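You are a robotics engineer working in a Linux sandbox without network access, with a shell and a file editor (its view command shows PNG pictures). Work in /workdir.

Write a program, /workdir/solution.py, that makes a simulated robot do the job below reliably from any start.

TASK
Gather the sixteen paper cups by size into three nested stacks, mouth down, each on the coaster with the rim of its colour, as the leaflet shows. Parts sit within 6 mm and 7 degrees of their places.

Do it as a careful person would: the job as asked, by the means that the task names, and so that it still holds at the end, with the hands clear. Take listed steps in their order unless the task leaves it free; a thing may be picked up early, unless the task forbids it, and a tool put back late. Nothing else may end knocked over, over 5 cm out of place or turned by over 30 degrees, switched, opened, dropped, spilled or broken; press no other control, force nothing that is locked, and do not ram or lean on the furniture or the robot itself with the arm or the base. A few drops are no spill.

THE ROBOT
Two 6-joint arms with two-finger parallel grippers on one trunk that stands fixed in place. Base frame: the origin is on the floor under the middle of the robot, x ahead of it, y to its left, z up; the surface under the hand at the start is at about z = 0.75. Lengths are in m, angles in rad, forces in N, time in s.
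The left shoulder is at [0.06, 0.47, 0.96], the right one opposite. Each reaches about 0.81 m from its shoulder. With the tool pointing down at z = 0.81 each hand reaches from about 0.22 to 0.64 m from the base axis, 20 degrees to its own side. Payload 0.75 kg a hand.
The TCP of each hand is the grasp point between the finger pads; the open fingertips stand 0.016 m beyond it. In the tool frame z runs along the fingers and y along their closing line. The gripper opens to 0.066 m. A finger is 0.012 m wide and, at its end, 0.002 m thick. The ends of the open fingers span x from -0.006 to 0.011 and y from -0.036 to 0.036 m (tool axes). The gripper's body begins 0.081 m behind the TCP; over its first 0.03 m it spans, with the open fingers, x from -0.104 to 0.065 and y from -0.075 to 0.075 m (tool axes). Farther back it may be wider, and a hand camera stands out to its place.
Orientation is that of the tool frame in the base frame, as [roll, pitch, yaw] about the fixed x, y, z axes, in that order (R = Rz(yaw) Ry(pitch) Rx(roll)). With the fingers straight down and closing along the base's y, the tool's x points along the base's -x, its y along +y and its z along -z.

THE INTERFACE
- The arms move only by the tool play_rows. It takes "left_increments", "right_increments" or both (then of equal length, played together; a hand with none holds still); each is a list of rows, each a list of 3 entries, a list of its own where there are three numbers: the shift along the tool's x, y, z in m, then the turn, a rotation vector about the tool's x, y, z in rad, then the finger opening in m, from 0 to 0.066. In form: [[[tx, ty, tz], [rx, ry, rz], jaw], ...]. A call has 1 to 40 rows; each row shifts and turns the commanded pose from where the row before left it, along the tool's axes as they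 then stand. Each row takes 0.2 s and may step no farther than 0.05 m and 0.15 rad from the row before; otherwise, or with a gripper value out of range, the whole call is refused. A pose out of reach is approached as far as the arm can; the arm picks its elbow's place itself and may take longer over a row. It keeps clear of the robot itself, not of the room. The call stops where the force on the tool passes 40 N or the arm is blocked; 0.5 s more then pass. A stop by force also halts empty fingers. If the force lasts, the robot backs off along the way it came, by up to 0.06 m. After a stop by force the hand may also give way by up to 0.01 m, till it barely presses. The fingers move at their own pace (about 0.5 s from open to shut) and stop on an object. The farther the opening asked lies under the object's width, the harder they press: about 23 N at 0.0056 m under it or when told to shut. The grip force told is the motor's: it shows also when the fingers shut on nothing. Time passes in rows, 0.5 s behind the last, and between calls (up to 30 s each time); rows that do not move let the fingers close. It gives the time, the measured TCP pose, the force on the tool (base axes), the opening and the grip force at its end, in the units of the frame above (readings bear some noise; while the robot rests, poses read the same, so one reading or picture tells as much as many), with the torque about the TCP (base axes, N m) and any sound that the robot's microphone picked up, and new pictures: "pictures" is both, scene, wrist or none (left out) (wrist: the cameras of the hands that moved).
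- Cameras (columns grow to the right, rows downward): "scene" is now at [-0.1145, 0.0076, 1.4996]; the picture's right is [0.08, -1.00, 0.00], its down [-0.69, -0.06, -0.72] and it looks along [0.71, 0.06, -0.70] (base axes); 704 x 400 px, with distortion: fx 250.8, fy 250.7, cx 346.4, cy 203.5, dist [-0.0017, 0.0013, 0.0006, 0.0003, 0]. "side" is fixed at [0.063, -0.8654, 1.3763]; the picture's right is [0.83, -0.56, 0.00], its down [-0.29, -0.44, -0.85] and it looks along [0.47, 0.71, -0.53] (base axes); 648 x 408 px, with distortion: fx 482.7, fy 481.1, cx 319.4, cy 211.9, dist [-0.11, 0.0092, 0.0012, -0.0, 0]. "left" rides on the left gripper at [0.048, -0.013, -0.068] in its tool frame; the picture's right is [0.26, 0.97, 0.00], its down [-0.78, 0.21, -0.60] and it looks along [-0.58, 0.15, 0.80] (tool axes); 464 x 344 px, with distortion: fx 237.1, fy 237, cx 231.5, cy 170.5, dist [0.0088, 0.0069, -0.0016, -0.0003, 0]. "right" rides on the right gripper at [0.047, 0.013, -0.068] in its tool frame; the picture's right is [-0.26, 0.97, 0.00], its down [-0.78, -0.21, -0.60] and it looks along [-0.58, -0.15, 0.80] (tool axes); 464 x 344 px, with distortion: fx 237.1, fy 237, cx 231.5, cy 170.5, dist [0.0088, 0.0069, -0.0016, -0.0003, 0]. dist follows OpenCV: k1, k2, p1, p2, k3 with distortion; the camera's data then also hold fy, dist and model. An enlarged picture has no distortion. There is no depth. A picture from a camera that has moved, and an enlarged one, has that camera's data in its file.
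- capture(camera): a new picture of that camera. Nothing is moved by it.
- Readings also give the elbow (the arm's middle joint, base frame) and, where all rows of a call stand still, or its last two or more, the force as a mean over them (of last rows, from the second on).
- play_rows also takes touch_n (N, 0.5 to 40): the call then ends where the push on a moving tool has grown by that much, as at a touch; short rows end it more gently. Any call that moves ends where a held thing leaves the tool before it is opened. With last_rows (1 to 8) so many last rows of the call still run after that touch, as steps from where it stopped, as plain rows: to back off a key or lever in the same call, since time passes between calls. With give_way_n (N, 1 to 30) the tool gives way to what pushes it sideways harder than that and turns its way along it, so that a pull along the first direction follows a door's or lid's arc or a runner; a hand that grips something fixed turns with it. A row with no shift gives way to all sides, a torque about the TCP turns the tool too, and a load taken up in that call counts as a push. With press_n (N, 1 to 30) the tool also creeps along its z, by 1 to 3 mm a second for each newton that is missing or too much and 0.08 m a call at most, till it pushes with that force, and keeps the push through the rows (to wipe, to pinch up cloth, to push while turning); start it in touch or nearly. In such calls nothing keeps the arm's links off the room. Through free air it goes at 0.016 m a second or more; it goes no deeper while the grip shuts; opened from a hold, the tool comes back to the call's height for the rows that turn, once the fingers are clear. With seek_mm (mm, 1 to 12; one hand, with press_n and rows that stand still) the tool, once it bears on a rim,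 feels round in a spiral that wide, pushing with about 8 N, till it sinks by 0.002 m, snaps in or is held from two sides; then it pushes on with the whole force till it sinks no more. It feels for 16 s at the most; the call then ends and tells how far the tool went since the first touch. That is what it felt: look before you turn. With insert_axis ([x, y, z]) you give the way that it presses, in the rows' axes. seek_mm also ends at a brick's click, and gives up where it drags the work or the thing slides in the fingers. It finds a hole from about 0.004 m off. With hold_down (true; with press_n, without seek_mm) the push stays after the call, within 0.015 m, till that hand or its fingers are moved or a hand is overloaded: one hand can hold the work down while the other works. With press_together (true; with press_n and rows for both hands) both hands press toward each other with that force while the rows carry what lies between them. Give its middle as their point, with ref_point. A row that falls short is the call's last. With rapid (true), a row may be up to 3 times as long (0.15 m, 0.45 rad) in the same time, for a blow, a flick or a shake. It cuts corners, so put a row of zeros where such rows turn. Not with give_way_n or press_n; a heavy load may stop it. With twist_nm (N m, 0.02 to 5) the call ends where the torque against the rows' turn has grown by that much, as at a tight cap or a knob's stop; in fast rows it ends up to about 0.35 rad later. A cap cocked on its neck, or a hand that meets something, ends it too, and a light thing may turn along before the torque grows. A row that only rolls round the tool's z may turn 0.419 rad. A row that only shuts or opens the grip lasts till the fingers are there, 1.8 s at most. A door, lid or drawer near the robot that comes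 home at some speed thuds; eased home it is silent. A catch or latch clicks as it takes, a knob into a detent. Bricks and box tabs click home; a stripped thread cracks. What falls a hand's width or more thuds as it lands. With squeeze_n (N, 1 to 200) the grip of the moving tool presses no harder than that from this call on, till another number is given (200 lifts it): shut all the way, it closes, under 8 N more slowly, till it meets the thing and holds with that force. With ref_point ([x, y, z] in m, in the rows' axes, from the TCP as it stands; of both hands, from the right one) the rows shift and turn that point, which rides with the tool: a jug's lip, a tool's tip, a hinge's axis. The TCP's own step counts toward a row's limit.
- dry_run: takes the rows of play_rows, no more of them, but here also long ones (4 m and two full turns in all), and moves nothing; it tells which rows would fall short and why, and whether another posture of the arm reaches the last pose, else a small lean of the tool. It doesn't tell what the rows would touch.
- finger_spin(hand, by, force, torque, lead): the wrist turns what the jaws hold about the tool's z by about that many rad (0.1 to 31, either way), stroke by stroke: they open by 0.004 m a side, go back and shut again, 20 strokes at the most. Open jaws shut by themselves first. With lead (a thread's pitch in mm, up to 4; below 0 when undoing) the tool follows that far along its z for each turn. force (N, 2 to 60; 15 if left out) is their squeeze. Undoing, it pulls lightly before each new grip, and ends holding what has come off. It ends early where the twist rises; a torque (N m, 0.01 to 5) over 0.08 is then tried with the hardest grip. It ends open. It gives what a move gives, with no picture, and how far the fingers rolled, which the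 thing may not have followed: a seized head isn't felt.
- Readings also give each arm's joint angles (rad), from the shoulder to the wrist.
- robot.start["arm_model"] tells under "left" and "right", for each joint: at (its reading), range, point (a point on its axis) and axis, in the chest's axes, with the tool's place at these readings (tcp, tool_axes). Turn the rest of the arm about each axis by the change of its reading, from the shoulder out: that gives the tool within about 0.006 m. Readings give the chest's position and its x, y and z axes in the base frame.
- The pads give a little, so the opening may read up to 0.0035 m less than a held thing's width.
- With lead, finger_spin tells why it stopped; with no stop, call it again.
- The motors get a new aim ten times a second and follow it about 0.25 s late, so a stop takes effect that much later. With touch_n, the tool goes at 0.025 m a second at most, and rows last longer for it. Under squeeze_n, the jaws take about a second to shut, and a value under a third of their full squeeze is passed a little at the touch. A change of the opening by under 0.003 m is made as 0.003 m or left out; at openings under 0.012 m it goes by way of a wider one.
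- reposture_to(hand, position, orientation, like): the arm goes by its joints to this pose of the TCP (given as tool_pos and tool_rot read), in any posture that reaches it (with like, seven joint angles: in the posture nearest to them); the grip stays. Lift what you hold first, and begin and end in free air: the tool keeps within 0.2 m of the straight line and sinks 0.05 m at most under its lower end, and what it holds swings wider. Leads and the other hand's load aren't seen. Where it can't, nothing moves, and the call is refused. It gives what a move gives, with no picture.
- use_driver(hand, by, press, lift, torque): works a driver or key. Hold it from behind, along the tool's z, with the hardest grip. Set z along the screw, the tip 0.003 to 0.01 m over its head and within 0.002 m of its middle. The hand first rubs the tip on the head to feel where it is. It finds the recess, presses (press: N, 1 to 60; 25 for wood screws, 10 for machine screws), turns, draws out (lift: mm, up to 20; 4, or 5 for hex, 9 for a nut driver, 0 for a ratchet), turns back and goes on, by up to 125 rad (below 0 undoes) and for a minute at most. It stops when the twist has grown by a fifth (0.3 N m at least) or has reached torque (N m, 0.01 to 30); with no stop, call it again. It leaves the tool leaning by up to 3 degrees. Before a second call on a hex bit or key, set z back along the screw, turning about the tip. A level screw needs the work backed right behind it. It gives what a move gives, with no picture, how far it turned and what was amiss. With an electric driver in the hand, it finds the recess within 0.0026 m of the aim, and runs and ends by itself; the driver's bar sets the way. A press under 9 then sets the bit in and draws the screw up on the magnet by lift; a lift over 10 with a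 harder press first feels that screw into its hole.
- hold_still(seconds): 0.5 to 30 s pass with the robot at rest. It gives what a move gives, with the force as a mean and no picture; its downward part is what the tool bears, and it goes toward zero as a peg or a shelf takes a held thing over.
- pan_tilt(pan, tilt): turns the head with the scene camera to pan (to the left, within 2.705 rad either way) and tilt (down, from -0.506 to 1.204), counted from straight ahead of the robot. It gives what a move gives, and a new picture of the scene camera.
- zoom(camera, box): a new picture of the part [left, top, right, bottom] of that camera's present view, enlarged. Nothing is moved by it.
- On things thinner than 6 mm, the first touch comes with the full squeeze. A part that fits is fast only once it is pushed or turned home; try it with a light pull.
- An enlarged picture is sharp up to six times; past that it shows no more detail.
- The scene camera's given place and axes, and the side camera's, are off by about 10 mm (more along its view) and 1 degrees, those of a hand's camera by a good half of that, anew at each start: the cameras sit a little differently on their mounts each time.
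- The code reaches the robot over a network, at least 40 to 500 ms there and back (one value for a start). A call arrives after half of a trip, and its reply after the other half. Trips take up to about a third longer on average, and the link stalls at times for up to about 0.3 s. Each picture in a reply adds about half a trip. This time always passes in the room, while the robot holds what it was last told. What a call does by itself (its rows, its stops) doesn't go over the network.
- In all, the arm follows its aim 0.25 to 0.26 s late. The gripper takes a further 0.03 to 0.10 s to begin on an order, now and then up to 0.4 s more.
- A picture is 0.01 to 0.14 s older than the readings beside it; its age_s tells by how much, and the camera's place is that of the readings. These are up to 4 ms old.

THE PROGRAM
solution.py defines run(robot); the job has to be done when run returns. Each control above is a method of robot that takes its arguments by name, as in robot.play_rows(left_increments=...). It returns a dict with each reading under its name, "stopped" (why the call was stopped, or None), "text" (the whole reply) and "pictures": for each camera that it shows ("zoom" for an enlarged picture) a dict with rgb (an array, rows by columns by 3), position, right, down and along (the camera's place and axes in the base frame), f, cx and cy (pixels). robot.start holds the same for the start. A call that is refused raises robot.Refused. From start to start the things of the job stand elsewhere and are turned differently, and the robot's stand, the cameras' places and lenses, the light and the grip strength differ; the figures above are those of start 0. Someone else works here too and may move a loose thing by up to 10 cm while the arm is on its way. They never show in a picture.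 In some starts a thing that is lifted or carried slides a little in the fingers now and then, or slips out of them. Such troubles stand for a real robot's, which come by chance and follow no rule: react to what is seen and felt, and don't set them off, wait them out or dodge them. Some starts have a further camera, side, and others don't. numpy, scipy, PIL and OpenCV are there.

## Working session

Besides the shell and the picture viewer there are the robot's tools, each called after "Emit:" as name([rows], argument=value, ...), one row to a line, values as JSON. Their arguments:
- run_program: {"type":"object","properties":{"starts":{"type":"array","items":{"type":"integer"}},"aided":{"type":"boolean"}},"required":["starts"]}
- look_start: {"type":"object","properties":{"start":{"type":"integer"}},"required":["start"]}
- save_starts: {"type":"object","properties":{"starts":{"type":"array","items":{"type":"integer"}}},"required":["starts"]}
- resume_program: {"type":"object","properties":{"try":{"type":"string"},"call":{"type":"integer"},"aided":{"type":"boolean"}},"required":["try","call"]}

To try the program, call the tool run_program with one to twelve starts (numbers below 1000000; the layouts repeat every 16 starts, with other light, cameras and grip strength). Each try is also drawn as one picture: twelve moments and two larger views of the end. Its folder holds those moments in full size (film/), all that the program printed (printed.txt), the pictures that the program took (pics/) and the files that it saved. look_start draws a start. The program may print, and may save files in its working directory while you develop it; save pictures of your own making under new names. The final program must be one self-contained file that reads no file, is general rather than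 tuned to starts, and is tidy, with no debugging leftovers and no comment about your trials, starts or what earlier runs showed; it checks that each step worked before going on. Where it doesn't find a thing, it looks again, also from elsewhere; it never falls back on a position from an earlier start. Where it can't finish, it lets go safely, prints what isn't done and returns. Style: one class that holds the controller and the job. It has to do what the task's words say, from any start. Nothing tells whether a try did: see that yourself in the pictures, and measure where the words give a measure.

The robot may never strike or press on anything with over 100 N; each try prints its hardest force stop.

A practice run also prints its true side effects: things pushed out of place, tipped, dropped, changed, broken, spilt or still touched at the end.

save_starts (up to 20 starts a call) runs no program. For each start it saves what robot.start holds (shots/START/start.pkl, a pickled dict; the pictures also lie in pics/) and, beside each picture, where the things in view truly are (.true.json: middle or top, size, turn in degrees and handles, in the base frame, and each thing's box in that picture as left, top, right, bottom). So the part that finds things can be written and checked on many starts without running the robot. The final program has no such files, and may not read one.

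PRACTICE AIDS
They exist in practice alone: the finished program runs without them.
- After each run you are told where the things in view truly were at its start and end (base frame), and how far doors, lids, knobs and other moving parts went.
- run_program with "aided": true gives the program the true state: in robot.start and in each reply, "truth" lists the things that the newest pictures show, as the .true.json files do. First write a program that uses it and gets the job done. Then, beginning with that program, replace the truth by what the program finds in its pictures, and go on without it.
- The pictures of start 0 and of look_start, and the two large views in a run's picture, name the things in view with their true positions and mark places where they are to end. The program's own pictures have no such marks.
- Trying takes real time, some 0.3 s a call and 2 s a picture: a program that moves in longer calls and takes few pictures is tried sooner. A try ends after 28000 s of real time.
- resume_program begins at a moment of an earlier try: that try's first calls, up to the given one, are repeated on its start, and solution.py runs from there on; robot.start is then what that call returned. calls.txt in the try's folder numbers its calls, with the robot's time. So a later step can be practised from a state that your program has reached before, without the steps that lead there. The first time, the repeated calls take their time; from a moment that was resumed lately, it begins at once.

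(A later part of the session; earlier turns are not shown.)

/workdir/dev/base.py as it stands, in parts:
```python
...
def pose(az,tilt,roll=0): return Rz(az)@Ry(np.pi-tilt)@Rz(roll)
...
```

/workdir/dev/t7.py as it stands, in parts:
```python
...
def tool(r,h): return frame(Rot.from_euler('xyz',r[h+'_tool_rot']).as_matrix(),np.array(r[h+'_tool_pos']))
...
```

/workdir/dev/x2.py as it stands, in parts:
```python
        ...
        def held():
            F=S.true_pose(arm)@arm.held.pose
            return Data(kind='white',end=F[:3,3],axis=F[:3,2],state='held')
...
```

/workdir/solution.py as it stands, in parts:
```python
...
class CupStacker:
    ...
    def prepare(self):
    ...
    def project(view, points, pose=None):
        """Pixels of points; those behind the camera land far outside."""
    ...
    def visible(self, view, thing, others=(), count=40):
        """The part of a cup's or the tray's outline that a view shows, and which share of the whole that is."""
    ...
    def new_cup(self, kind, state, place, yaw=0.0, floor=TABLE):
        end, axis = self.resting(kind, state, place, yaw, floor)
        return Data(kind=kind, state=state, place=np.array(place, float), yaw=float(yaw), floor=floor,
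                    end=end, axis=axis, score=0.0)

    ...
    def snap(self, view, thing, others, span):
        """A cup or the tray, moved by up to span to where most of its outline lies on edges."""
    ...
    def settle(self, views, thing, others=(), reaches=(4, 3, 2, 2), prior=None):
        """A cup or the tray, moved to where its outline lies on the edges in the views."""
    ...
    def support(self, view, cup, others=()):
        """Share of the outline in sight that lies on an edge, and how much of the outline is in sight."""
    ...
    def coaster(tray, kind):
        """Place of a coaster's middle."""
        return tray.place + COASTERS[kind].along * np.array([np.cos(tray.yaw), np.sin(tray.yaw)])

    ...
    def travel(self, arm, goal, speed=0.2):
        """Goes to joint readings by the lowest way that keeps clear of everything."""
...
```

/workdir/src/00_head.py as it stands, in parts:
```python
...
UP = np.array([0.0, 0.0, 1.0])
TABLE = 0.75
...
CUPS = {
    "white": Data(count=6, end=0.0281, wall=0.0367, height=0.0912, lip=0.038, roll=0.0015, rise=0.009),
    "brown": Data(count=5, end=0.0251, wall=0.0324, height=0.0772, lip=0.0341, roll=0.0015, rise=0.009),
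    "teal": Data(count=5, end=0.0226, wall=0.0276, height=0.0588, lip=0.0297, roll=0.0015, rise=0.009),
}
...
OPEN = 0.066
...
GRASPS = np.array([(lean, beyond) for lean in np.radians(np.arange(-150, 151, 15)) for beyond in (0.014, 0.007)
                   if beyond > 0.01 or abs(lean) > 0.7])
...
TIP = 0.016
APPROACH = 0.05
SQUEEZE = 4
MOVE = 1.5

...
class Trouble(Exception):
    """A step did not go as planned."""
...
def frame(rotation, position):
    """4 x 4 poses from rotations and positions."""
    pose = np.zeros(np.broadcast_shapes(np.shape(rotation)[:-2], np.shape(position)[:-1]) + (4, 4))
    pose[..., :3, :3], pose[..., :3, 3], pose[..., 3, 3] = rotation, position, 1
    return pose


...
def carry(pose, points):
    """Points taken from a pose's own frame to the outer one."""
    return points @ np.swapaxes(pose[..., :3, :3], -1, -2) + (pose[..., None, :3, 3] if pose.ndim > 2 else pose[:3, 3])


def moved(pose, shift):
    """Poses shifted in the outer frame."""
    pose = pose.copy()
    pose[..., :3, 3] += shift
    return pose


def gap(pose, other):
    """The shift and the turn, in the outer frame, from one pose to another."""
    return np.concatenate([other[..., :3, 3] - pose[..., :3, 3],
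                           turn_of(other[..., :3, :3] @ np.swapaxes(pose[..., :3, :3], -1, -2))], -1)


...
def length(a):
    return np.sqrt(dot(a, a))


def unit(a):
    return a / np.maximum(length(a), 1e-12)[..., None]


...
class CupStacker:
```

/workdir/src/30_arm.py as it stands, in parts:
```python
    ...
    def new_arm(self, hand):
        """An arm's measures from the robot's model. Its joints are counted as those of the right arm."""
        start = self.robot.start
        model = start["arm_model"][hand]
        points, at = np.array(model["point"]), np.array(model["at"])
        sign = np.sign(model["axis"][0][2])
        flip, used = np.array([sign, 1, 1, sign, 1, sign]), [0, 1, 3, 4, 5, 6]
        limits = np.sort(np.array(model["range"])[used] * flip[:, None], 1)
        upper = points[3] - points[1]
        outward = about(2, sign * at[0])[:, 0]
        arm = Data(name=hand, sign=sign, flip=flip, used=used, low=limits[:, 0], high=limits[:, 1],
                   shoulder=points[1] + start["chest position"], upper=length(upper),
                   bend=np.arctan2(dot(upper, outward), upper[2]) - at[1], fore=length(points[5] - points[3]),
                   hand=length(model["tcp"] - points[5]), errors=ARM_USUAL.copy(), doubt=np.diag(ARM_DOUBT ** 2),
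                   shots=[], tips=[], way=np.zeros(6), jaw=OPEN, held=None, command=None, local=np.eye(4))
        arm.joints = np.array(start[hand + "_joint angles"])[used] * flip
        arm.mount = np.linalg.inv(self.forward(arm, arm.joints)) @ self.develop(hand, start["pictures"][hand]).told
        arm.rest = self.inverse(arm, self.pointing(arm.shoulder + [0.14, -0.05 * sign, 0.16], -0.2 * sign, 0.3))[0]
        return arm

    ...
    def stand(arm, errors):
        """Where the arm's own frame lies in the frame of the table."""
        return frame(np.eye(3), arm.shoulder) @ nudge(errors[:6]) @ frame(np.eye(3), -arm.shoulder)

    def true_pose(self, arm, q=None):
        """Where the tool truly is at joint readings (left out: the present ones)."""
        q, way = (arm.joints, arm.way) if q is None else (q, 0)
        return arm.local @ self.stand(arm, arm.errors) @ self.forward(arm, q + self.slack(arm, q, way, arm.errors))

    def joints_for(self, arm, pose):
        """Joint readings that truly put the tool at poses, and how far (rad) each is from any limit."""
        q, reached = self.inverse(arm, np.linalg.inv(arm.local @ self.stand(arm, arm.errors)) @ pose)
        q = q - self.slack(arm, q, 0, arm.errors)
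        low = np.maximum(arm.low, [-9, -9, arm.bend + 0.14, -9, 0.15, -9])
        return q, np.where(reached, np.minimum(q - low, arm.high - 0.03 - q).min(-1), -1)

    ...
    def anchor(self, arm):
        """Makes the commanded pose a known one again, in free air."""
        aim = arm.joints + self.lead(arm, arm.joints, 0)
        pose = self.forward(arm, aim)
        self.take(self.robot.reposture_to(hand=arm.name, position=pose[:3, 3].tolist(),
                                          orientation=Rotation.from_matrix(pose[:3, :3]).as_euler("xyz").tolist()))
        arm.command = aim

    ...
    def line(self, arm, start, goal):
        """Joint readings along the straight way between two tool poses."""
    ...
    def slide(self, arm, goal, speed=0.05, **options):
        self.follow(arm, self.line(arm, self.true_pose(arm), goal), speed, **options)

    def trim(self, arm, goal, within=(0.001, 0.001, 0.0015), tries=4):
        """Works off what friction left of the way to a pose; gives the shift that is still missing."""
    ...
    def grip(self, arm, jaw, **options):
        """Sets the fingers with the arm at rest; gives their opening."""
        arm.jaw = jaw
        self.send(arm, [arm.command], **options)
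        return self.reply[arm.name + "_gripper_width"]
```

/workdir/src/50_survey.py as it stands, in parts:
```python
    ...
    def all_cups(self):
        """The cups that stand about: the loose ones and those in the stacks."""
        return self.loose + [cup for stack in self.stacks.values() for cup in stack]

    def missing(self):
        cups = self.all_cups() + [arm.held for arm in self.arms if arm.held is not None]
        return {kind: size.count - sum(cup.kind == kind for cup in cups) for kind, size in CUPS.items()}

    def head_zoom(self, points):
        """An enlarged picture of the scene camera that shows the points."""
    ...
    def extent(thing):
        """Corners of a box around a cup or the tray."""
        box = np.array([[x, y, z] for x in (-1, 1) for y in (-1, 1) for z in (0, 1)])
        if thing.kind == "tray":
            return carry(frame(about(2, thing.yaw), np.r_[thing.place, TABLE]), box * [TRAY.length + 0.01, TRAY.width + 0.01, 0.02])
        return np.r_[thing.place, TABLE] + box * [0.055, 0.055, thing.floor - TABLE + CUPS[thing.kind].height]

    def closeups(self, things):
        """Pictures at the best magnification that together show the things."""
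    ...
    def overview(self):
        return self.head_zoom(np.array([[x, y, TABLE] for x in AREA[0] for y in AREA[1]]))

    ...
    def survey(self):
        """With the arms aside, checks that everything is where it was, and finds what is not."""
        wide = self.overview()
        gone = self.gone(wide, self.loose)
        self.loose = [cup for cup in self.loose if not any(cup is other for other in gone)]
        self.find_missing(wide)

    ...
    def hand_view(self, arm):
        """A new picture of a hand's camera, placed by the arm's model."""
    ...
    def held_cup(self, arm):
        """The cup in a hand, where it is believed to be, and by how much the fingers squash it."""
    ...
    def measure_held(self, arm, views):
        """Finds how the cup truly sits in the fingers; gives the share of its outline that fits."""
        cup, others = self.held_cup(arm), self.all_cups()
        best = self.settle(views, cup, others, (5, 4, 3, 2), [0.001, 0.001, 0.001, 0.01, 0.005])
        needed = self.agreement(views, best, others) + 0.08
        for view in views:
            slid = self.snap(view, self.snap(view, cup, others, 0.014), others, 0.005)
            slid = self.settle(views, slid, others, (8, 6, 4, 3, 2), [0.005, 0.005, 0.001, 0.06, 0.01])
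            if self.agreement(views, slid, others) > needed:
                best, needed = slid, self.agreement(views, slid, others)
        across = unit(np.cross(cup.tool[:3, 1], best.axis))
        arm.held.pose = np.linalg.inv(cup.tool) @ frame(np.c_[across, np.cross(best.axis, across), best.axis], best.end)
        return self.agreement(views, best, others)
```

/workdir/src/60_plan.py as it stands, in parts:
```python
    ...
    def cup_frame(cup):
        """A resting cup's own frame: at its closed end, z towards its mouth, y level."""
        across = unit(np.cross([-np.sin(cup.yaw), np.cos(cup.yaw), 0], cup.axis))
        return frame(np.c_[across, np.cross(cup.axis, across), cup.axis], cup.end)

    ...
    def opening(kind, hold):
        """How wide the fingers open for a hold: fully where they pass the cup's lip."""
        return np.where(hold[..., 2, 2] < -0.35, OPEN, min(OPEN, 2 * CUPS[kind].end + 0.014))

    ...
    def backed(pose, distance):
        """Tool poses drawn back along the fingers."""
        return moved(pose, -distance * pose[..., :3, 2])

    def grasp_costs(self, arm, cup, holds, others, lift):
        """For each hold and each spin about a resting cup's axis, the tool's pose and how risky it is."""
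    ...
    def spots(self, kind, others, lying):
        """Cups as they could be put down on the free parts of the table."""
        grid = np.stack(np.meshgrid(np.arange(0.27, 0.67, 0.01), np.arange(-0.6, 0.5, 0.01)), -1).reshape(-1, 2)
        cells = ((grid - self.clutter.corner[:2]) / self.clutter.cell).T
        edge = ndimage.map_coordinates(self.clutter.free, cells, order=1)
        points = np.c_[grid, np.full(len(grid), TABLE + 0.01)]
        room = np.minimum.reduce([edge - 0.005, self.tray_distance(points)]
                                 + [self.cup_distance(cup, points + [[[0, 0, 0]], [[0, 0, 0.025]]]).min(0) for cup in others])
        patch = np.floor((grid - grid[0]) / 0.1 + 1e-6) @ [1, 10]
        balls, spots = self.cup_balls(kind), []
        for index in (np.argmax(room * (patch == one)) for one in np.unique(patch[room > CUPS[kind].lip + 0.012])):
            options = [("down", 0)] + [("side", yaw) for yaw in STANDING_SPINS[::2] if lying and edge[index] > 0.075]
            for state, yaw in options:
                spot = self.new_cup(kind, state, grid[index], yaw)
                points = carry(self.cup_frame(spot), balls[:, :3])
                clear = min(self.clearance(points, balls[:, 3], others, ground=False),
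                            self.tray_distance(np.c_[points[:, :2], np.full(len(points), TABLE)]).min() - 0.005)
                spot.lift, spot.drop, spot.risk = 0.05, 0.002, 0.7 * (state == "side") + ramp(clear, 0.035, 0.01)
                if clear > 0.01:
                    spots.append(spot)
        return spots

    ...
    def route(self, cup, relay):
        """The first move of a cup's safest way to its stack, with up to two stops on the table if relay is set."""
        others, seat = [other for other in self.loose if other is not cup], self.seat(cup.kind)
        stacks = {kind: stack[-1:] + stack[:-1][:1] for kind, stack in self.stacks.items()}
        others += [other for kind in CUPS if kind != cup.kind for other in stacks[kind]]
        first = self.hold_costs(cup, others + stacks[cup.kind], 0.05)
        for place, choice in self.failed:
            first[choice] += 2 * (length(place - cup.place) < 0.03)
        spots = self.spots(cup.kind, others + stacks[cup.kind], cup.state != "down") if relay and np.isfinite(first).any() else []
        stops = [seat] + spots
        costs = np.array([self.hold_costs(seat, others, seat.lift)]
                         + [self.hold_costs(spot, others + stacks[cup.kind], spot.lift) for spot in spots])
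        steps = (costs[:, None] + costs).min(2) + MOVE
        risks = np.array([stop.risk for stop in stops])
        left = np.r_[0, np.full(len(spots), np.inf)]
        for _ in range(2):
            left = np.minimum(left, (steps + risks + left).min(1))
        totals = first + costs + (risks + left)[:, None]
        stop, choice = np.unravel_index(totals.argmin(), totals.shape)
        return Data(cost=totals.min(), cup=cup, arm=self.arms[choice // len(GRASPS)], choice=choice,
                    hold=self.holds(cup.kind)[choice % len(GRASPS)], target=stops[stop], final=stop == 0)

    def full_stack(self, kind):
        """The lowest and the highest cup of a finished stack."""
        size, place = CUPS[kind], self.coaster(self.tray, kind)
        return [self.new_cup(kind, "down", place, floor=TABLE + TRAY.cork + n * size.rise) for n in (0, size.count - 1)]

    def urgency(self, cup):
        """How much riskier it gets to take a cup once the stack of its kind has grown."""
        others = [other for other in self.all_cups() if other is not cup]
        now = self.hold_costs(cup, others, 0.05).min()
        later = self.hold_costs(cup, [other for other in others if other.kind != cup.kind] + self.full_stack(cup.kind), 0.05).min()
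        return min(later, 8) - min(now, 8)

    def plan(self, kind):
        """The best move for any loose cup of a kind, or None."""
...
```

```bash
cd /workdir && python - <<'EOF'
import re
p='src/50_survey.py'; s=open(p).read()
old=s[s.index("        across = unit(np.cross(cup.tool[:3, 1], best.axis))"):]
s=s.replace(old,'''        arm.held.pose = self.in_hand(cup.tool, best)
        return self.agreement(views, best, others)

    @staticmethod
    def in_hand(tool, cup):
        """A cup's frame as seen from the tool, with its y along the closing line."""
        across = unit(np.cross(tool[:3, 1], cup.axis))
        return np.linalg.inv(tool) @ frame(np.c_[across, np.cross(cup.axis, across), cup.axis], cup.end)
''')
open(p,'w').write(s)
p='src/00_head.py'; s=open(p).read()
s=s.replace("APPROACH = 0.05\n","APPROACH = 0.05\nLIFT = 0.05\n")
open(p,'w').write(s)
p='src/60_plan.py'; s=open(p).read()
s=s.replace("stacks[cup.kind], 0.05)","stacks[cup.kind], LIFT)").replace("others, 0.05)","others, LIFT)").replace("self.full_stack(cup.kind), 0.05)","self.full_stack(cup.kind), LIFT)").replace("spot.risk = 0.05,","spot.risk = LIFT,")
open(p,'w').write(s)
EOF
cat > src/70_handle.py <<'EOF'

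    # ---------------------------------------------------------------- handling a cup

    def park(self, arm):
        self.travel(arm, arm.rest)
        self.anchor(arm)

    def look(self, arm, thing):
        """Pictures of a hand's camera and, enlarged around a cup, of the scene camera."""
        middle = thing.end + thing.axis * CUPS[thing.kind].height / 2
        return [self.hand_view(arm), self.head_zoom(middle + 0.07 * np.vstack([np.eye(3), -np.eye(3)]))]

    def without(self, cup):
        return [other for other in self.all_cups() if other is not cup]

    def best_pose(self, arm, cup, hold, others, lift):
        """The tool's safest pose for a hold on a resting cup."""
        poses, costs = self.grasp_costs(arm, cup, hold[None], others, lift)
        if not np.isfinite(costs.min()):
            raise Trouble(f"no room for the {arm.name} hand")
        return poses[0, costs[0].argmin()]

    def sight(self, arm, cup, known, span):
        """A cup as the hand's camera sees it from close by; it has to be about where it was."""
        others, views = self.without(known), self.look(arm, cup)
        seen = self.settle(views[:1], self.snap(views[0], cup, others, span), others,
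                           prior=[span / 2, span / 2, 0.002, 8 * span * (cup.state == "side") + 1e-5, 1e-5])
        fits = np.array([self.support(views[0], seen, others), self.support(views[1], cup, others)])
        self.note("sight", views, cup=cup, seen=seen, fits=fits)
        if fits[0, 0] > 0.5 and fits[0, 1] > 0.15:
            return seen
        if fits[1, 0] > 0.6 and fits[1, 1] > 0.25:
            return cup
        self.loose = [other for other in self.loose if other is not known]
        raise Trouble(f"the {cup.kind} cup is not where it was")

    def pick(self, move):
        """Takes a cup and lifts it."""
        arm, cup = move.arm, move.cup
        grasp = self.best_pose(arm, cup, move.hold, self.without(cup), LIFT)
        hold = np.linalg.inv(self.cup_frame(cup)) @ grasp
        self.travel(arm, self.joints_for(arm, self.backed(grasp, APPROACH))[0])
        self.grip(arm, self.opening(cup.kind, move.hold))
        arm.close = True
        for distance, span in ((0.6 * APPROACH, 0.007), (0, 0.003)):
            cup = self.sight(arm, cup, move.cup, span)
            goal = self.backed(self.cup_frame(cup) @ hold, distance)
            self.slide(arm, goal, 0.03)
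            self.trim(arm, goal)
        self.note("at grasp", self.look(arm, cup), cup=cup)
        width = self.grip(arm, 0, squeeze_n=SQUEEZE)
        self.loose = [other for other in self.loose if other is not move.cup]
        arm.held = Data(kind=cup.kind, pose=self.in_hand(self.true_pose(arm), cup))
        arm.held.pose[1, 3] = 0
        self.check_held(arm)
        self.slide(arm, moved(self.true_pose(arm), LIFT * UP), 0.04)
        arm.close = False
        self.watch_held(arm)

    def check_held(self, arm):
        """Makes sure by the opening that the fingers hold a cup."""
        if self.held_cup(arm).squash < 0.6:
            raise Trouble(f"the {arm.name} hand does not hold the {arm.held.kind} cup")

    def watch_held(self, arm):
        """Measures how the cup sits in the hand; gives the pictures and how far its mouth is from where it was."""
        before = arm.held.pose
        views = self.look(arm, self.held_cup(arm))
        self.check_held(arm)
        agreement = self.measure_held(arm, views)
        mouth = CUPS[arm.held.kind].height * UP
        slid = length(carry(arm.held.pose, mouth) - carry(before, mouth))
        self.note("held", views, cup=self.held_cup(arm), agreement=agreement, slid=slid, before=before, pose=arm.held.pose)
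        return views, slid

    def place(self, move):
        """Sets the held cup down on its target and draws the hand back; gives a picture of it."""
        arm, target = move.arm, move.target
        others = [cup for cup in self.all_cups() if not (move.final and cup in self.stacks[target.kind])]
        aim = self.best_pose(arm, target, np.linalg.inv(arm.held.pose), others, target.lift) @ arm.held.pose

        def goal(height):
            return moved(aim, height * UP) @ np.linalg.inv(arm.held.pose)

        self.travel(arm, self.joints_for(arm, goal(target.lift + 0.01))[0], 0.15)
        self.watch_held(arm)
        self.slide(arm, goal(target.lift), 0.03)
        self.trim(arm, goal(target.lift))
        self.watch_held(arm)
        self.trim(arm, goal(target.lift))
        for height in (max(target.lift - 0.022, target.drop), target.drop):
            self.slide(arm, goal(height), 0.025)
            self.trim(arm, goal(height))
            self.watch_held(arm)
        jaw = self.opening(target.kind, np.linalg.inv(arm.held.pose))
        arm.held, arm.close = None, True
        self.grip(arm, jaw)
        self.withdraw(arm)
        return self.hand_view(arm)

    def withdraw(self, arm):
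        """Draws open fingers back from a cup."""
        self.slide(arm, self.backed(self.true_pose(arm), APPROACH), 0.04)
        arm.close = False
EOF
python - <<'EOF'
p='/workdir/src/70_handle.py'; s=open(p).read()
s=s.replace("not (move.final and cup in self.stacks[target.kind])","not (move.final and any(cup is one for one in self.stacks[target.kind]))")
open(p,'w').write(s)
p='/workdir/src/30_arm.py'; s=open(p).read()
s=s.replace("shots=[], tips=[], way=np.zeros(6), jaw=OPEN, held=None, command=None, local=np.eye(4))","shots=[], way=np.zeros(6), jaw=OPEN, held=None, close=False, command=None)")
s=s.replace("return arm.local @ self.stand","return self.stand").replace("np.linalg.inv(arm.local @ self.stand(arm, arm.errors))","np.linalg.inv(self.stand(arm, arm.errors))")
open(p,'w').write(s)
EOF
cat > dev/rec.py <<'EOF'


import pickle, time, traceback, os
np.set_printoptions(precision=4, suppress=True, linewidth=200)
def plain(o):
    if isinstance(o,Data):
        d={k:plain(v) for k,v in vars(o).items() if k not in ('colour',)}
        if 'rgb' in d: d['rgb']=np.clip(d['rgb']+0.5,0,255).astype('u1'); d['covered']=d['covered'].astype('u1')
        return Data(**d)
    if isinstance(o,list): return [plain(x) for x in o]
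    if isinstance(o,dict): return {k:plain(v) for k,v in o.items()}
    return o
def dump(S,name='state.pkl'):
    pickle.dump(plain({k:v for k,v in vars(S).items() if k not in ('robot','reply') and not callable(v)}),open(name,'wb'))
def draw(S,view,cups,k=1.5,label=True,edges=()):
    im=cv2.resize(np.clip(view.rgb[...,::-1],0,255).astype('u1'),None,fx=k,fy=k,interpolation=cv2.INTER_CUBIC)
    for e in [S.visible(view,c,cups) for c in cups]+list(edges):
        if len(e.points):
            for p in S.project(view,e.points): cv2.circle(im,tuple(int(round(v*16)) for v in (p+0.5)*k-0.5),14,(0,0,255),-1,cv2.LINE_AA,4)
    return im
NOTES=[0]
def pack(v):
    v=plain(v); v.rgb=cv2.imencode('.jpg',v.rgb,[cv2.IMWRITE_JPEG_QUALITY,97,cv2.IMWRITE_JPEG_SAMPLING_FACTOR,cv2.IMWRITE_JPEG_SAMPLING_FACTOR_444])[1]; v.covered=cv2.imencode('.png',v.covered)[1]; return v
def note(S,tag,views,**k):
    NOTES[0]+=1; n=NOTES[0]
    with open('notes.pkl','ab') as f:
        pickle.dump(Data(n=n,tag=tag,views=[pack(v) for v in views],others=plain(S.all_cups()),tray=S.tray,tools=[S.true_pose(a) for a in S.arms],
                     widths=[S.reply[a.name+'_gripper_width'] for a in S.arms],**plain(k)),f)
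    t=f'   #{n} t={S.reply["time"]:.0f} {tag}'
    if 'seen' in k: t+=f" d={1000*(k['seen'].end-k['cup'].end).round(4)} dyaw={np.degrees(k['seen'].yaw-k['cup'].yaw):.1f}"
    if 'pose' in k: t+=f" sq={k['cup'].squash:.2f} d={1000*(k['pose']-k['before'])[:3,3].round(4)} turn={np.degrees(gap(k['before'],k['pose'])[3:]).round(1)} slid={1000*k['slid']:.1f}"
    for key in ('fits','agreement','info'):
        if key in k: t+=f" {key}={np.round(k[key],2).tolist() if key!='info' else k[key]}"
    print(t)
CupStacker.note=note
EOF
cat > dev/x7.py <<'EOF'
def run(robot):
    S=CupStacker(robot); t=time.time()
    S.prepare(); dump(S)
    for kind in CUPS:
        for _ in range(12):
            if not any(c.kind==kind for c in S.loose): break
            m=S.plan(kind)
            if m is None: print('STUCK'); break
            g=GRASPS[m.choice%len(GRASPS)]
            print(f'{kind} {m.cup.state} {m.cup.place.round(2)} {m.arm.name} lean {np.degrees(g[0]):.0f}/{g[1]*1000:.0f} cost {m.cost:.2f} ->','seat' if m.final else f'{m.target.state} {m.target.place.round(2)} {np.degrees(m.target.yaw):.0f}')
            arm=m.arm
            try:
                S.pick(m); v=S.place(m)
                (S.stacks[kind] if m.final else S.loose).append(m.target)
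                S.park(arm)
                z=S.head_zoom(S.extent(m.target))
                others=[o for o in S.without(m.target) if not (m.final and o.kind==kind and o.floor>TABLE+0.004)]
                seen=S.settle([v,z],m.target,others,(6,4,3,2),[0.004,0.004,0.004,0.03,0.03])
                fits=[S.support(w,seen,others) for w in (v,z)]
                S.note('placed',[v,z],cup=m.target,seen=seen,fits=fits,info=f'floor {seen.floor-TABLE:.4f} axis {seen.axis} off {1000*(seen.place-S.coaster(S.tray,kind)).round(4)}')
                if m.final: S.stacks[kind][-1]=S.new_cup(kind,'down',seen.end[:2],floor=seen.floor)
                else: S.loose.pop()
            except Trouble as e:
                print('TROUBLE',e); S.failed.append((m.cup.place,m.choice))
                if arm.command is None: S.anchor(arm)
                arm.held=None
                S.grip(arm,OPEN)
                if arm.close: S.withdraw(arm)
                S.park(arm)
            S.grip(arm,OPEN)
            S.survey()
            if any(S.missing().values()): print('missing',S.missing())
    print(S.missing(),{k:len(v) for k,v in S.stacks.items()},round(time.time()-t))
    S.note('end',[S.overview()]+S.closeups([S.tray]))
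EOF
cat src/*.py dev/rec.py dev/x7.py > solution.py; python -c "import solution"
```

```text
(no output)
```

Emit:
run_program(starts=[0,3,6,9])

```text
start 0: the program ran to its end; ended at 1320 s after 1097 calls; force stops 0; side effects: none; picture: runs/014_start0/film.png
truly, at the start (base frame, m): 
truly, at the end (base frame, m): coaster board middle [0.482, -0.126, 0.756], turned -90.0 degrees; large paper cup middle [0.485, -0.031, 0.828], turned -23.0 degrees; large paper cup middle [0.484, -0.031, 0.82], turned -24.0 degrees; large paper cup middle [0.485, -0.031, 0.844], turned 61.0 degrees; large paper cup middle [0.484, -0.031, 0.812], turned 51.0 degrees; large paper cup middle [0.484, -0.031, 0.804], turned -174.0 degrees; large paper cup middle [0.485, -0.031, 0.836], turned -149.0 degrees; medium paper cup middle [0.482, -0.132, 0.797], turned -98.0 degrees; medium paper cup middle [0.482, -0.132, 0.805], turned 23.0 degrees; medium paper cup middle [0.483, -0.131, 0.813], turned -52.0 degrees; medium paper cup middle [0.682, -0.138, 0.78], turned -111.0 degrees; medium paper cup middle [0.483, -0.131, 0.821], turned -5.0 degrees; small paper cup middle [0.484, -0.225, 0.796], turned -122.0 degrees; small paper cup middle [0.484, -0.225, 0.804], turned 0.0 degrees; small paper cup middle [0.484, -0.225, 0.812], turned -60.0 degrees; small paper cup middle [0.484, -0.225, 0.82], turned 75.0 degrees
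1 -0.2 -0.1] dyaw=0.0 fits=[[0.84, 1.0], [0.84, 0.39]]
   #154 t=1162 at grasp
   #155 t=1167 held sq=0.96 d=[-0.4  0.2 -0.2] turn=[ 0.   0.2 -0. ] slid=0.4 agreement=0.64
   #156 t=1173 held sq=0.96 d=[-0.6 -0.1  1.1] turn=[-0.   0.3  0. ] slid=1.0 agreement=0.57
   #157 t=1180 held sq=0.96 d=[ 0.1 -0.  -0.2] turn=[ 0.  -0.1 -0. ] slid=0.2 agreement=0.56
   #158 t=1185 held sq=0.96 d=[ 0.4  0.2 -0.4] turn=[ 0.1  0.2 -0. ] slid=0.7 agreement=0.64
   #159 t=1194 held sq=0.97 d=[-0.1 -0.   0. ] turn=[-0.1 -0.2  0. ] slid=0.3 agreement=0.71
   #160 t=1203 placed d=[ 0.2 -0.6 -1.2] dyaw=0.0 fits=[[0.83, 1.0], [0.93, 1.0]] info=floor 0.0325 axis [-0.001   0.0004 -1.    ] off [-0.5 -0.7]
teal side [0.61 0.08] left lean -105/7 cost 6.37 -> side [0.37 0.09] 90
   #161 t=1220 sight d=[2.4 0.6 1. ] dyaw=0.5 fits=[[0.78, 1.0], [0.93, 0.73]]
   #162 t=1225 sight d=[ 0.  -0.3 -0.5] dyaw=-0.2 fits=[[0.75, 1.0], [0.22, 0.61]]
   #163 t=1230 at grasp
   #164 t=1235 held sq=0.99 d=[-1.   0.6  1.5] turn=[ 0.1 -0.2  0.3] slid=2.1 agreement=0.66
   #165 t=1239 held sq=0.99 d=[-0.5 -0.   0.7] turn=[0.  0.1 0.1] slid=0.8 agreement=0.63
   #166 t=1242 held sq=0.99 d=[ 0.5 -0.3 -0.8] turn=[ 0.  -0.2  0.2] slid=0.8 agreement=0.63
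   #167 t=1248 held sq=0.99 d=[-0.4  0.1  0.9] turn=[0.1 0.3 0.2] slid=0.8 agreement=0.73
   #168 t=1252 held sq=0.99 d=[ 0.  -0.3  0.1] turn=[ 0.1 -0.   0.3] slid=0.1 agreement=0.76
   #169 t=1262 placed d=[-0.2  0.3 -1. ] dyaw=-1.2 fits=[[0.7, 1.0], [0.89, 0.77]] info=floor -0.0011 axis [0.0205 0.9894 0.1439] off [-128.6  322.2]
teal side [0.37 0.09] right lean 60/14 cost 0.95 -> seat
   #170 t=1271 sight d=[-0.5  0.2 -0.3] dyaw=0.4 fits=[[0.78, 1.0], [0.87, 0.67]]
   #171 t=1275 sight d=[-0.6 -0.1 -0.5] dyaw=-0.1 fits=[[0.84, 1.0], [0.77, 0.51]]
   #172 t=1283 at grasp
   #173 t=1289 held sq=0.91 d=[-2.   0.1 -1.5] turn=[ 0.1 -0.8  0.1] slid=3.3 agreement=0.8
   #174 t=1300 held sq=0.91 d=[ 0.6 -0.  -0.9] turn=[-0.2  0.8 -0.3] slid=1.0 agreement=0.81
   #175 t=1302 held sq=0.91 d=[-0.3 -0.1  0.1] turn=[-0.1 -0.1 -0.2] slid=0.3 agreement=0.82
   #176 t=1306 held sq=0.91 d=[ 0.   0.  -0.4] turn=[0. 0. 0.] slid=0.3 agreement=0.77
   #177 t=1310 held sq=0.92 d=[-0.1  0.1  0.7] turn=[-0.  -0.4 -0. ] slid=0.5 agreement=0.9
   #178 t=1319 placed d=[ 0.6  1.2 -0. ] dyaw=0.0 fits=[[0.8, 1.0], [0.96, 1.0]] info=floor 0.0415 axis [-0.0002 -0.0009 -1.    ] off [0.1 0.3]
{'white': 0, 'brown': 0, 'teal': 0} {'white': 6, 'brown': 4, 'teal': 5} 985
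   #179 t=1320 end

start 3: the program ran to its end; ended at 1726 s after 1210 calls; force stops 0; side effects: none; picture: runs/014_start3/film.png
truly, at the start (base frame, m): 
truly, at the end (base frame, m): coaster board middle [0.482, -0.025, 0.756], turned -90.0 degrees; large paper cup middle [0.482, 0.069, 0.82], turned -97.0 degrees; large paper cup middle [0.483, 0.069, 0.836], turned 80.0 degrees; large paper cup middle [0.483, 0.069, 0.844], turned 5.0 degrees; large paper cup middle [0.482, 0.069, 0.812], turned 39.0 degrees; large paper cup middle [0.482, 0.069, 0.828], turned 155.0 degrees; large paper cup middle [0.482, 0.069, 0.804], turned -153.0 degrees; medium paper cup middle [0.482, -0.031, 0.805], turned -47.0 degrees; medium paper cup middle [0.482, -0.031, 0.797], turned -25.0 degrees; medium paper cup middle [0.482, -0.031, 0.813], turned 74.0 degrees; medium paper cup middle [0.481, -0.031, 0.829], turned 73.0 degrees; medium paper cup middle [0.481, -0.031, 0.821], turned 118.0 degrees; small paper cup middle [0.484, -0.127, 0.804], turned -124.0 degrees; small paper cup middle [0.483, -0.127, 0.788], turned -32.0 degrees; small paper cup middle [0.484, -0.127, 0.812], turned -49.0 degrees; small paper cup middle [0.484, -0.127, 0.82], turned 91.0 degrees
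0.7  0.1 -0.3] dyaw=0.0 fits=[[0.72, 1.0], [0.45, 0.71]]
   #168 t=1537 at grasp
   #169 t=1543 held sq=0.93 d=[-0.8  0.  -2.1] turn=[ 0.1  0.1 -0. ] slid=2.2 agreement=0.66
   #170 t=1548 held sq=0.92 d=[ 0.2  0.1 -0.3] turn=[-0.1  0.1  0. ] slid=0.5 agreement=0.75
   #171 t=1556 held sq=0.92 d=[-0.  -0.  -0.1] turn=[-0.  -0.1  0. ] slid=0.1 agreement=0.69
   #172 t=1565 held sq=0.92 d=[-0.   0.1  0.1] turn=[-0. -0.  0.] slid=0.2 agreement=0.69
   #173 t=1570 held sq=0.95 d=[ 0.4  0.  -0.5] turn=[-0.  -0.1  0. ] slid=0.6 agreement=0.76
   #174 t=1582 placed d=[ 0.  -0.4 -1.7] dyaw=0.0 fits=[[0.77, 1.0], [0.93, 1.0]] info=floor 0.0328 axis [-0.0048 -0.0023 -1.    ] off [-1.  -2.8]
teal side [0.6  0.17] left lean -105/14 cost 5.09 -> side [0.34 0.09] 90
   #175 t=1601 sight d=[0.7 0.2 0.7] dyaw=0.3 fits=[[0.8, 1.0], [0.95, 0.77]]
   #176 t=1607 sight d=[-0.7  0.2 -1.3] dyaw=-0.2 fits=[[0.78, 1.0], [0.62, 0.78]]
   #177 t=1612 at grasp
   #178 t=1618 held sq=0.94 d=[ 0.1  0.4 -0.9] turn=[ 0.  -0.5  0.1] slid=0.7 agreement=0.69
   #179 t=1625 held sq=0.94 d=[-0.7  0.1  1.1] turn=[0.  0.3 0.1] slid=1.1 agreement=0.72
   #180 t=1629 held sq=0.94 d=[-0.2 -0.5  0.3] turn=[0.  0.  0.1] slid=0.5 agreement=0.71
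   #181 t=1633 held sq=0.94 d=[ 0.1  0.1 -0.1] turn=[0.  0.1 0. ] slid=0.2 agreement=0.7
   #182 t=1639 held sq=0.94 d=[ 0.1 -0.1 -0.1] turn=[-0.  -0.  -0.1] slid=0.3 agreement=0.75
   #183 t=1651 placed d=[-2.8  0.1  0.2] dyaw=0.2 fits=[[0.32, 1.0], [0.6, 1.0]] info=floor 0.0001 axis [-0.0035  0.9896  0.1438] off [-147.7  210.6]
teal side [0.34 0.09] right lean 60/14 cost 0.99 -> seat
   #184 t=1661 sight d=[-0.9 -0.8 -0.4] dyaw=0.3 fits=[[0.81, 1.0], [0.89, 0.91]]
   #185 t=1670 sight d=[ 0.   0.5 -0.1] dyaw=-0.1 fits=[[0.85, 1.0], [0.3, 0.75]]
   #186 t=1681 at grasp
   #187 t=1688 held sq=0.89 d=[-2.9 -0.4 -0.9] turn=[ 0.1 -0.7  0.2] slid=3.7 agreement=0.67
   #188 t=1699 held sq=0.89 d=[ 0.  0. -0.] turn=[-0.   0.5 -0. ] slid=0.5 agreement=0.62
   #189 t=1703 held sq=0.89 d=[ 0.5  0.5 -0.5] turn=[-0.  -0.2 -0.1] slid=1.0 agreement=0.67
   #190 t=1707 held sq=0.89 d=[-0.2  0.1  0.2] turn=[-0.1 -0.1 -0.1] slid=0.3 agreement=0.63
   #191 t=1712 held sq=0.91 d=[0.2 0.2 0. ] turn=[-0.  -0.6 -0.1] slid=0.6 agreement=0.72
   #192 t=1724 placed d=[ 1.9  0.9 -1.5] dyaw=0.0 fits=[[0.91, 1.0], [0.94, 1.0]] info=floor 0.0403 axis [-0.0015 -0.0017 -1.    ] off [ 1.1 -1.9]
{'white': 0, 'brown': 0, 'teal': 0} {'white': 6, 'brown': 5, 'teal': 5} 1234
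   #193 t=1725 end

start 6: the program ran to its end; ended at 1620 s after 1175 calls; force stops 0; side effects: none; picture: runs/014_start6/film.png
truly, at the start (base frame, m): 
truly, at the end (base frame, m): coaster board middle [0.483, 0.025, 0.756], turned -90.0 degrees; large paper cup middle [0.48, 0.121, 0.82], turned -106.0 degrees; large paper cup middle [0.479, 0.121, 0.828], turned 89.0 degrees; large paper cup middle [0.479, 0.121, 0.844], turned -151.0 degrees; large paper cup middle [0.48, 0.121, 0.812], turned 31.0 degrees; large paper cup middle [0.479, 0.121, 0.836], turned 179.0 degrees; large paper cup middle [0.48, 0.121, 0.804], turned -149.0 degrees; medium paper cup middle [0.482, 0.02, 0.813], turned -149.0 degrees; medium paper cup middle [0.481, 0.02, 0.797], turned 64.0 degrees; medium paper cup middle [0.481, 0.02, 0.805], turned 16.0 degrees; medium paper cup middle [0.482, 0.02, 0.829], turned -28.0 degrees; medium paper cup middle [0.482, 0.02, 0.821], turned -163.0 degrees; small paper cup middle [0.482, -0.077, 0.804], turned -154.0 degrees; small paper cup middle [0.482, -0.077, 0.796], turned -49.0 degrees; small paper cup middle [0.482, -0.077, 0.812], turned -64.0 degrees; small paper cup middle [0.482, -0.077, 0.82], turned 86.0 degrees
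-0. ] dyaw=0.0 fits=[[0.91, 0.96], [0.57, 0.68]]
   #167 t=1430 at grasp
   #168 t=1436 held sq=0.96 d=[-0.5  0.2 -0.8] turn=[ 0.1  0.1 -0. ] slid=0.9 agreement=0.58
   #169 t=1441 held sq=0.96 d=[-0.   0.1  0.1] turn=[-0.   0.2  0. ] slid=0.2 agreement=0.72
   #170 t=1450 held sq=0.96 d=[-0.3  0.1  0.3] turn=[ 0.  -0.1 -0. ] slid=0.5 agreement=0.68
   #171 t=1456 held sq=0.96 d=[ 0. -0. -0.] turn=[ 0.1  0.  -0. ] slid=0.1 agreement=0.72
   #172 t=1464 held sq=0.97 d=[-0.5 -0.2  0.1] turn=[-0.1 -0.5  0. ] slid=1.0 agreement=0.74
   #173 t=1476 placed d=[ 0.9  0.1 -1. ] dyaw=0.0 fits=[[0.47, 1.0], [0.93, 1.0]] info=floor 0.0320 axis [-0.0073  0.0004 -1.    ] off [-1.6 -2.1]
teal side [0.59 0.24] left lean 90/14 cost 4.28 -> side [0.33 0.13] 90
   #174 t=1494 sight d=[ 0.4  2.1 -0.2] dyaw=-0.0 fits=[[0.83, 1.0], [0.87, 0.92]]
   #175 t=1503 sight d=[-0.2  0.2 -1.7] dyaw=-0.0 fits=[[0.82, 1.0], [0.34, 0.83]]
   #176 t=1508 at grasp
   #177 t=1514 held sq=0.92 d=[ 0.4 -0.4 -2.8] turn=[ 0.  -0.2 -1.2] slid=3.2 agreement=0.6
   #178 t=1521 held sq=0.90 d=[-1.   1.1 -0. ] turn=[-0.  -2.8  1.6] slid=3.2 agreement=0.58
   #179 t=1525 held sq=0.90 d=[-0.   0.1  0.3] turn=[ 0.   0.3 -0. ] slid=0.6 agreement=0.64
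   #180 t=1532 held sq=0.90 d=[0. 0. 0.] turn=[-0.   0.1  0. ] slid=0.2 agreement=0.65
   #181 t=1541 held sq=0.90 d=[-0.1 -0.  -0.2] turn=[ 0.   0.2 -0. ] slid=0.1 agreement=0.62
   #182 t=1553 placed d=[1.  0.3 0.4] dyaw=0.3 fits=[[0.56, 1.0], [0.88, 1.0]] info=floor 0.0005 axis [-0.0045  0.9885  0.1511] off [-153.5  203.3]
teal side [0.33 0.13] right lean 60/14 cost 1.16 -> seat
   #183 t=1563 sight d=[-1.  -0.3  0.1] dyaw=0.0 fits=[[0.83, 1.0], [0.89, 0.82]]
   #184 t=1567 sight d=[-1.2 -0.  -0.8] dyaw=-0.1 fits=[[0.89, 1.0], [0.63, 0.64]]
   #185 t=1571 at grasp
   #186 t=1578 held sq=0.90 d=[-4.7  0.8 -2. ] turn=[-0.2 -2.8 -0.4] slid=7.7 agreement=0.53
   #187 t=1588 held sq=0.89 d=[ 2.7 -0.1 -0.3] turn=[0.1 1.6 0.2] slid=3.7 agreement=0.69
   #188 t=1592 held sq=0.89 d=[ 0.1  0.2 -0.2] turn=[-0.   0.2 -0. ] slid=0.3 agreement=0.66
   #189 t=1601 held sq=0.89 d=[-0.1 -0.   0. ] turn=[-0.1  0.2 -0.1] slid=0.2 agreement=0.66
   #190 t=1606 held sq=0.89 d=[-0.   0.   0.1] turn=[ 0.  -0.2  0. ] slid=0.1 agreement=0.75
   #191 t=1617 placed d=[ 0.2  0.1 -0.2] dyaw=0.0 fits=[[0.85, 1.0], [0.94, 1.0]] info=floor 0.0408 axis [-0.0067 -0.0005 -1.    ] off [-1.3 -2.1]
{'white': 0, 'brown': 0, 'teal': 0} {'white': 6, 'brown': 5, 'teal': 5} 1190
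   #192 t=1619 end

start 9: the program ran to its end; ended at 1365 s after 1103 calls; force stops 0; side effects: none; picture: runs/014_start9/film.png
truly, at the start (base frame, m): 
truly, at the end (base frame, m): coaster board middle [0.483, -0.126, 0.756], turned -90.0 degrees; large paper cup middle [0.484, -0.03, 0.836], turned -29.0 degrees; large paper cup middle [0.485, -0.03, 0.828], turned 31.0 degrees; large paper cup middle [0.484, -0.03, 0.844], turned 76.0 degrees; large paper cup middle [0.484, -0.03, 0.82], turned 46.0 degrees; large paper cup middle [0.484, -0.03, 0.812], turned 122.0 degrees; large paper cup middle [0.484, -0.03, 0.804], turned 71.0 degrees; medium paper cup middle [0.483, -0.13, 0.797], turned -109.0 degrees; medium paper cup middle [0.483, -0.13, 0.805], turned -4.0 degrees; medium paper cup middle [0.484, -0.13, 0.813], turned 56.0 degrees; medium paper cup middle [0.484, -0.13, 0.821], turned 103.0 degrees; medium paper cup middle [0.484, -0.13, 0.829], turned 13.0 degrees; small paper cup middle [0.482, -0.227, 0.788], turned -82.0 degrees; small paper cup middle [0.482, -0.227, 0.796], turned 8.0 degrees; small paper cup middle [0.483, -0.227, 0.812], turned -53.0 degrees; small paper cup middle [0.483, -0.227, 0.82], turned 69.0 degrees
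ht d=[-0.6 -0.3 -0.1] dyaw=0.0 fits=[[0.91, 1.0], [0.6, 0.62]]
   #166 t=1201 at grasp
   #167 t=1206 held sq=0.97 d=[-0.7  0.1  0.2] turn=[-0.1  0.3  0. ] slid=0.4 agreement=0.78
   #168 t=1213 held sq=0.97 d=[ 0.2 -0.4  0.3] turn=[-0.1  0.3  0. ] slid=0.7 agreement=0.66
   #169 t=1218 held sq=0.97 d=[-0.2 -0.   0.4] turn=[ 0.   0.3 -0. ] slid=0.4 agreement=0.64
   #170 t=1228 held sq=0.97 d=[ 0.   0.1 -0.3] turn=[ 0.  -0.1 -0. ] slid=0.3 agreement=0.7
   #171 t=1234 held sq=0.96 d=[ 0.7  0.1 -0.5] turn=[-0.1 -1.2  0. ] slid=0.6 agreement=0.69
   #172 t=1244 placed d=[ 0.5 -0.2 -1.5] dyaw=0.0 fits=[[0.84, 1.0], [0.93, 1.0]] info=floor 0.0325 axis [-0.0108 -0.0006 -0.9999] off [-1.8 -2.3]
teal side [0.62 0.09] left lean -105/7 cost 6.71 -> side [0.36 0.1 ] 90
   #173 t=1262 sight d=[ 0.7  0.3 -0.3] dyaw=0.3 fits=[[0.8, 1.0], [0.83, 0.7]]
   #174 t=1266 sight d=[ 0.5  0.  -0.2] dyaw=0.1 fits=[[0.74, 1.0], [0.68, 0.75]]
   #175 t=1275 at grasp
   #176 t=1281 held sq=0.96 d=[1.2 0.6 1.1] turn=[0.  1.4 0. ] slid=1.0 agreement=0.53
   #177 t=1286 held sq=0.96 d=[-0.4  0.2  1.1] turn=[0.  0.6 0.1] slid=0.8 agreement=0.64
   #178 t=1289 held sq=0.96 d=[-0.2 -0.2  0.7] turn=[0.1 0.3 0.2] slid=0.5 agreement=0.69
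   #179 t=1293 held sq=0.96 d=[ 0.1 -0.2 -0.3] turn=[ 0.1 -0.1  0.2] slid=0.2 agreement=0.76
   #180 t=1297 held sq=0.96 d=[-0.1 -0.1  0.2] turn=[0.1 0.  0.3] slid=0.3 agreement=0.78
   #181 t=1307 placed d=[0.2 0.  0.1] dyaw=0.9 fits=[[0.73, 1.0], [0.93, 0.8]] info=floor 0.0000 axis [-0.0152  0.9894  0.1447] off [-149.8  315.3]
teal side [0.36 0.1 ] right lean 60/14 cost 0.96 -> seat
   #182 t=1316 sight d=[-0.8  0.6  0.2] dyaw=0.6 fits=[[0.85, 1.0], [0.94, 0.71]]
   #183 t=1320 sight d=[ 0.8 -0.3  0.3] dyaw=-0.1 fits=[[0.91, 1.0], [0.81, 0.51]]
   #184 t=1324 at grasp
   #185 t=1330 held sq=0.91 d=[-2.   0.6 -0.3] turn=[ 0.3 -1.3  0.5] slid=3.0 agreement=0.84
   #186 t=1341 held sq=0.91 d=[ 0.1 -0.  -0.2] turn=[0.  0.  0.1] slid=0.3 agreement=0.8
   #187 t=1344 held sq=0.91 d=[ 0.1  0.  -0.2] turn=[0.1 0.2 0.1] slid=0.2 agreement=0.73
   #188 t=1349 held sq=0.91 d=[-0.2 -0.1  0.4] turn=[-0.   0.2 -0. ] slid=0.5 agreement=0.76
   #189 t=1353 held sq=0.92 d=[ 0.2  0.1 -0.4] turn=[-0.  -0.2 -0. ] slid=0.6 agreement=0.8
   #190 t=1363 placed d=[-0.   0.6 -0.1] dyaw=0.0 fits=[[0.91, 1.0], [0.95, 1.0]] info=floor 0.0414 axis [-0.0017 -0.0004 -1.    ] off [-1.2 -1.7]
{'white': 0, 'brown': 0, 'teal': 0} {'white': 6, 'brown': 5, 'teal': 5} 1030
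   #191 t=1364 end
```

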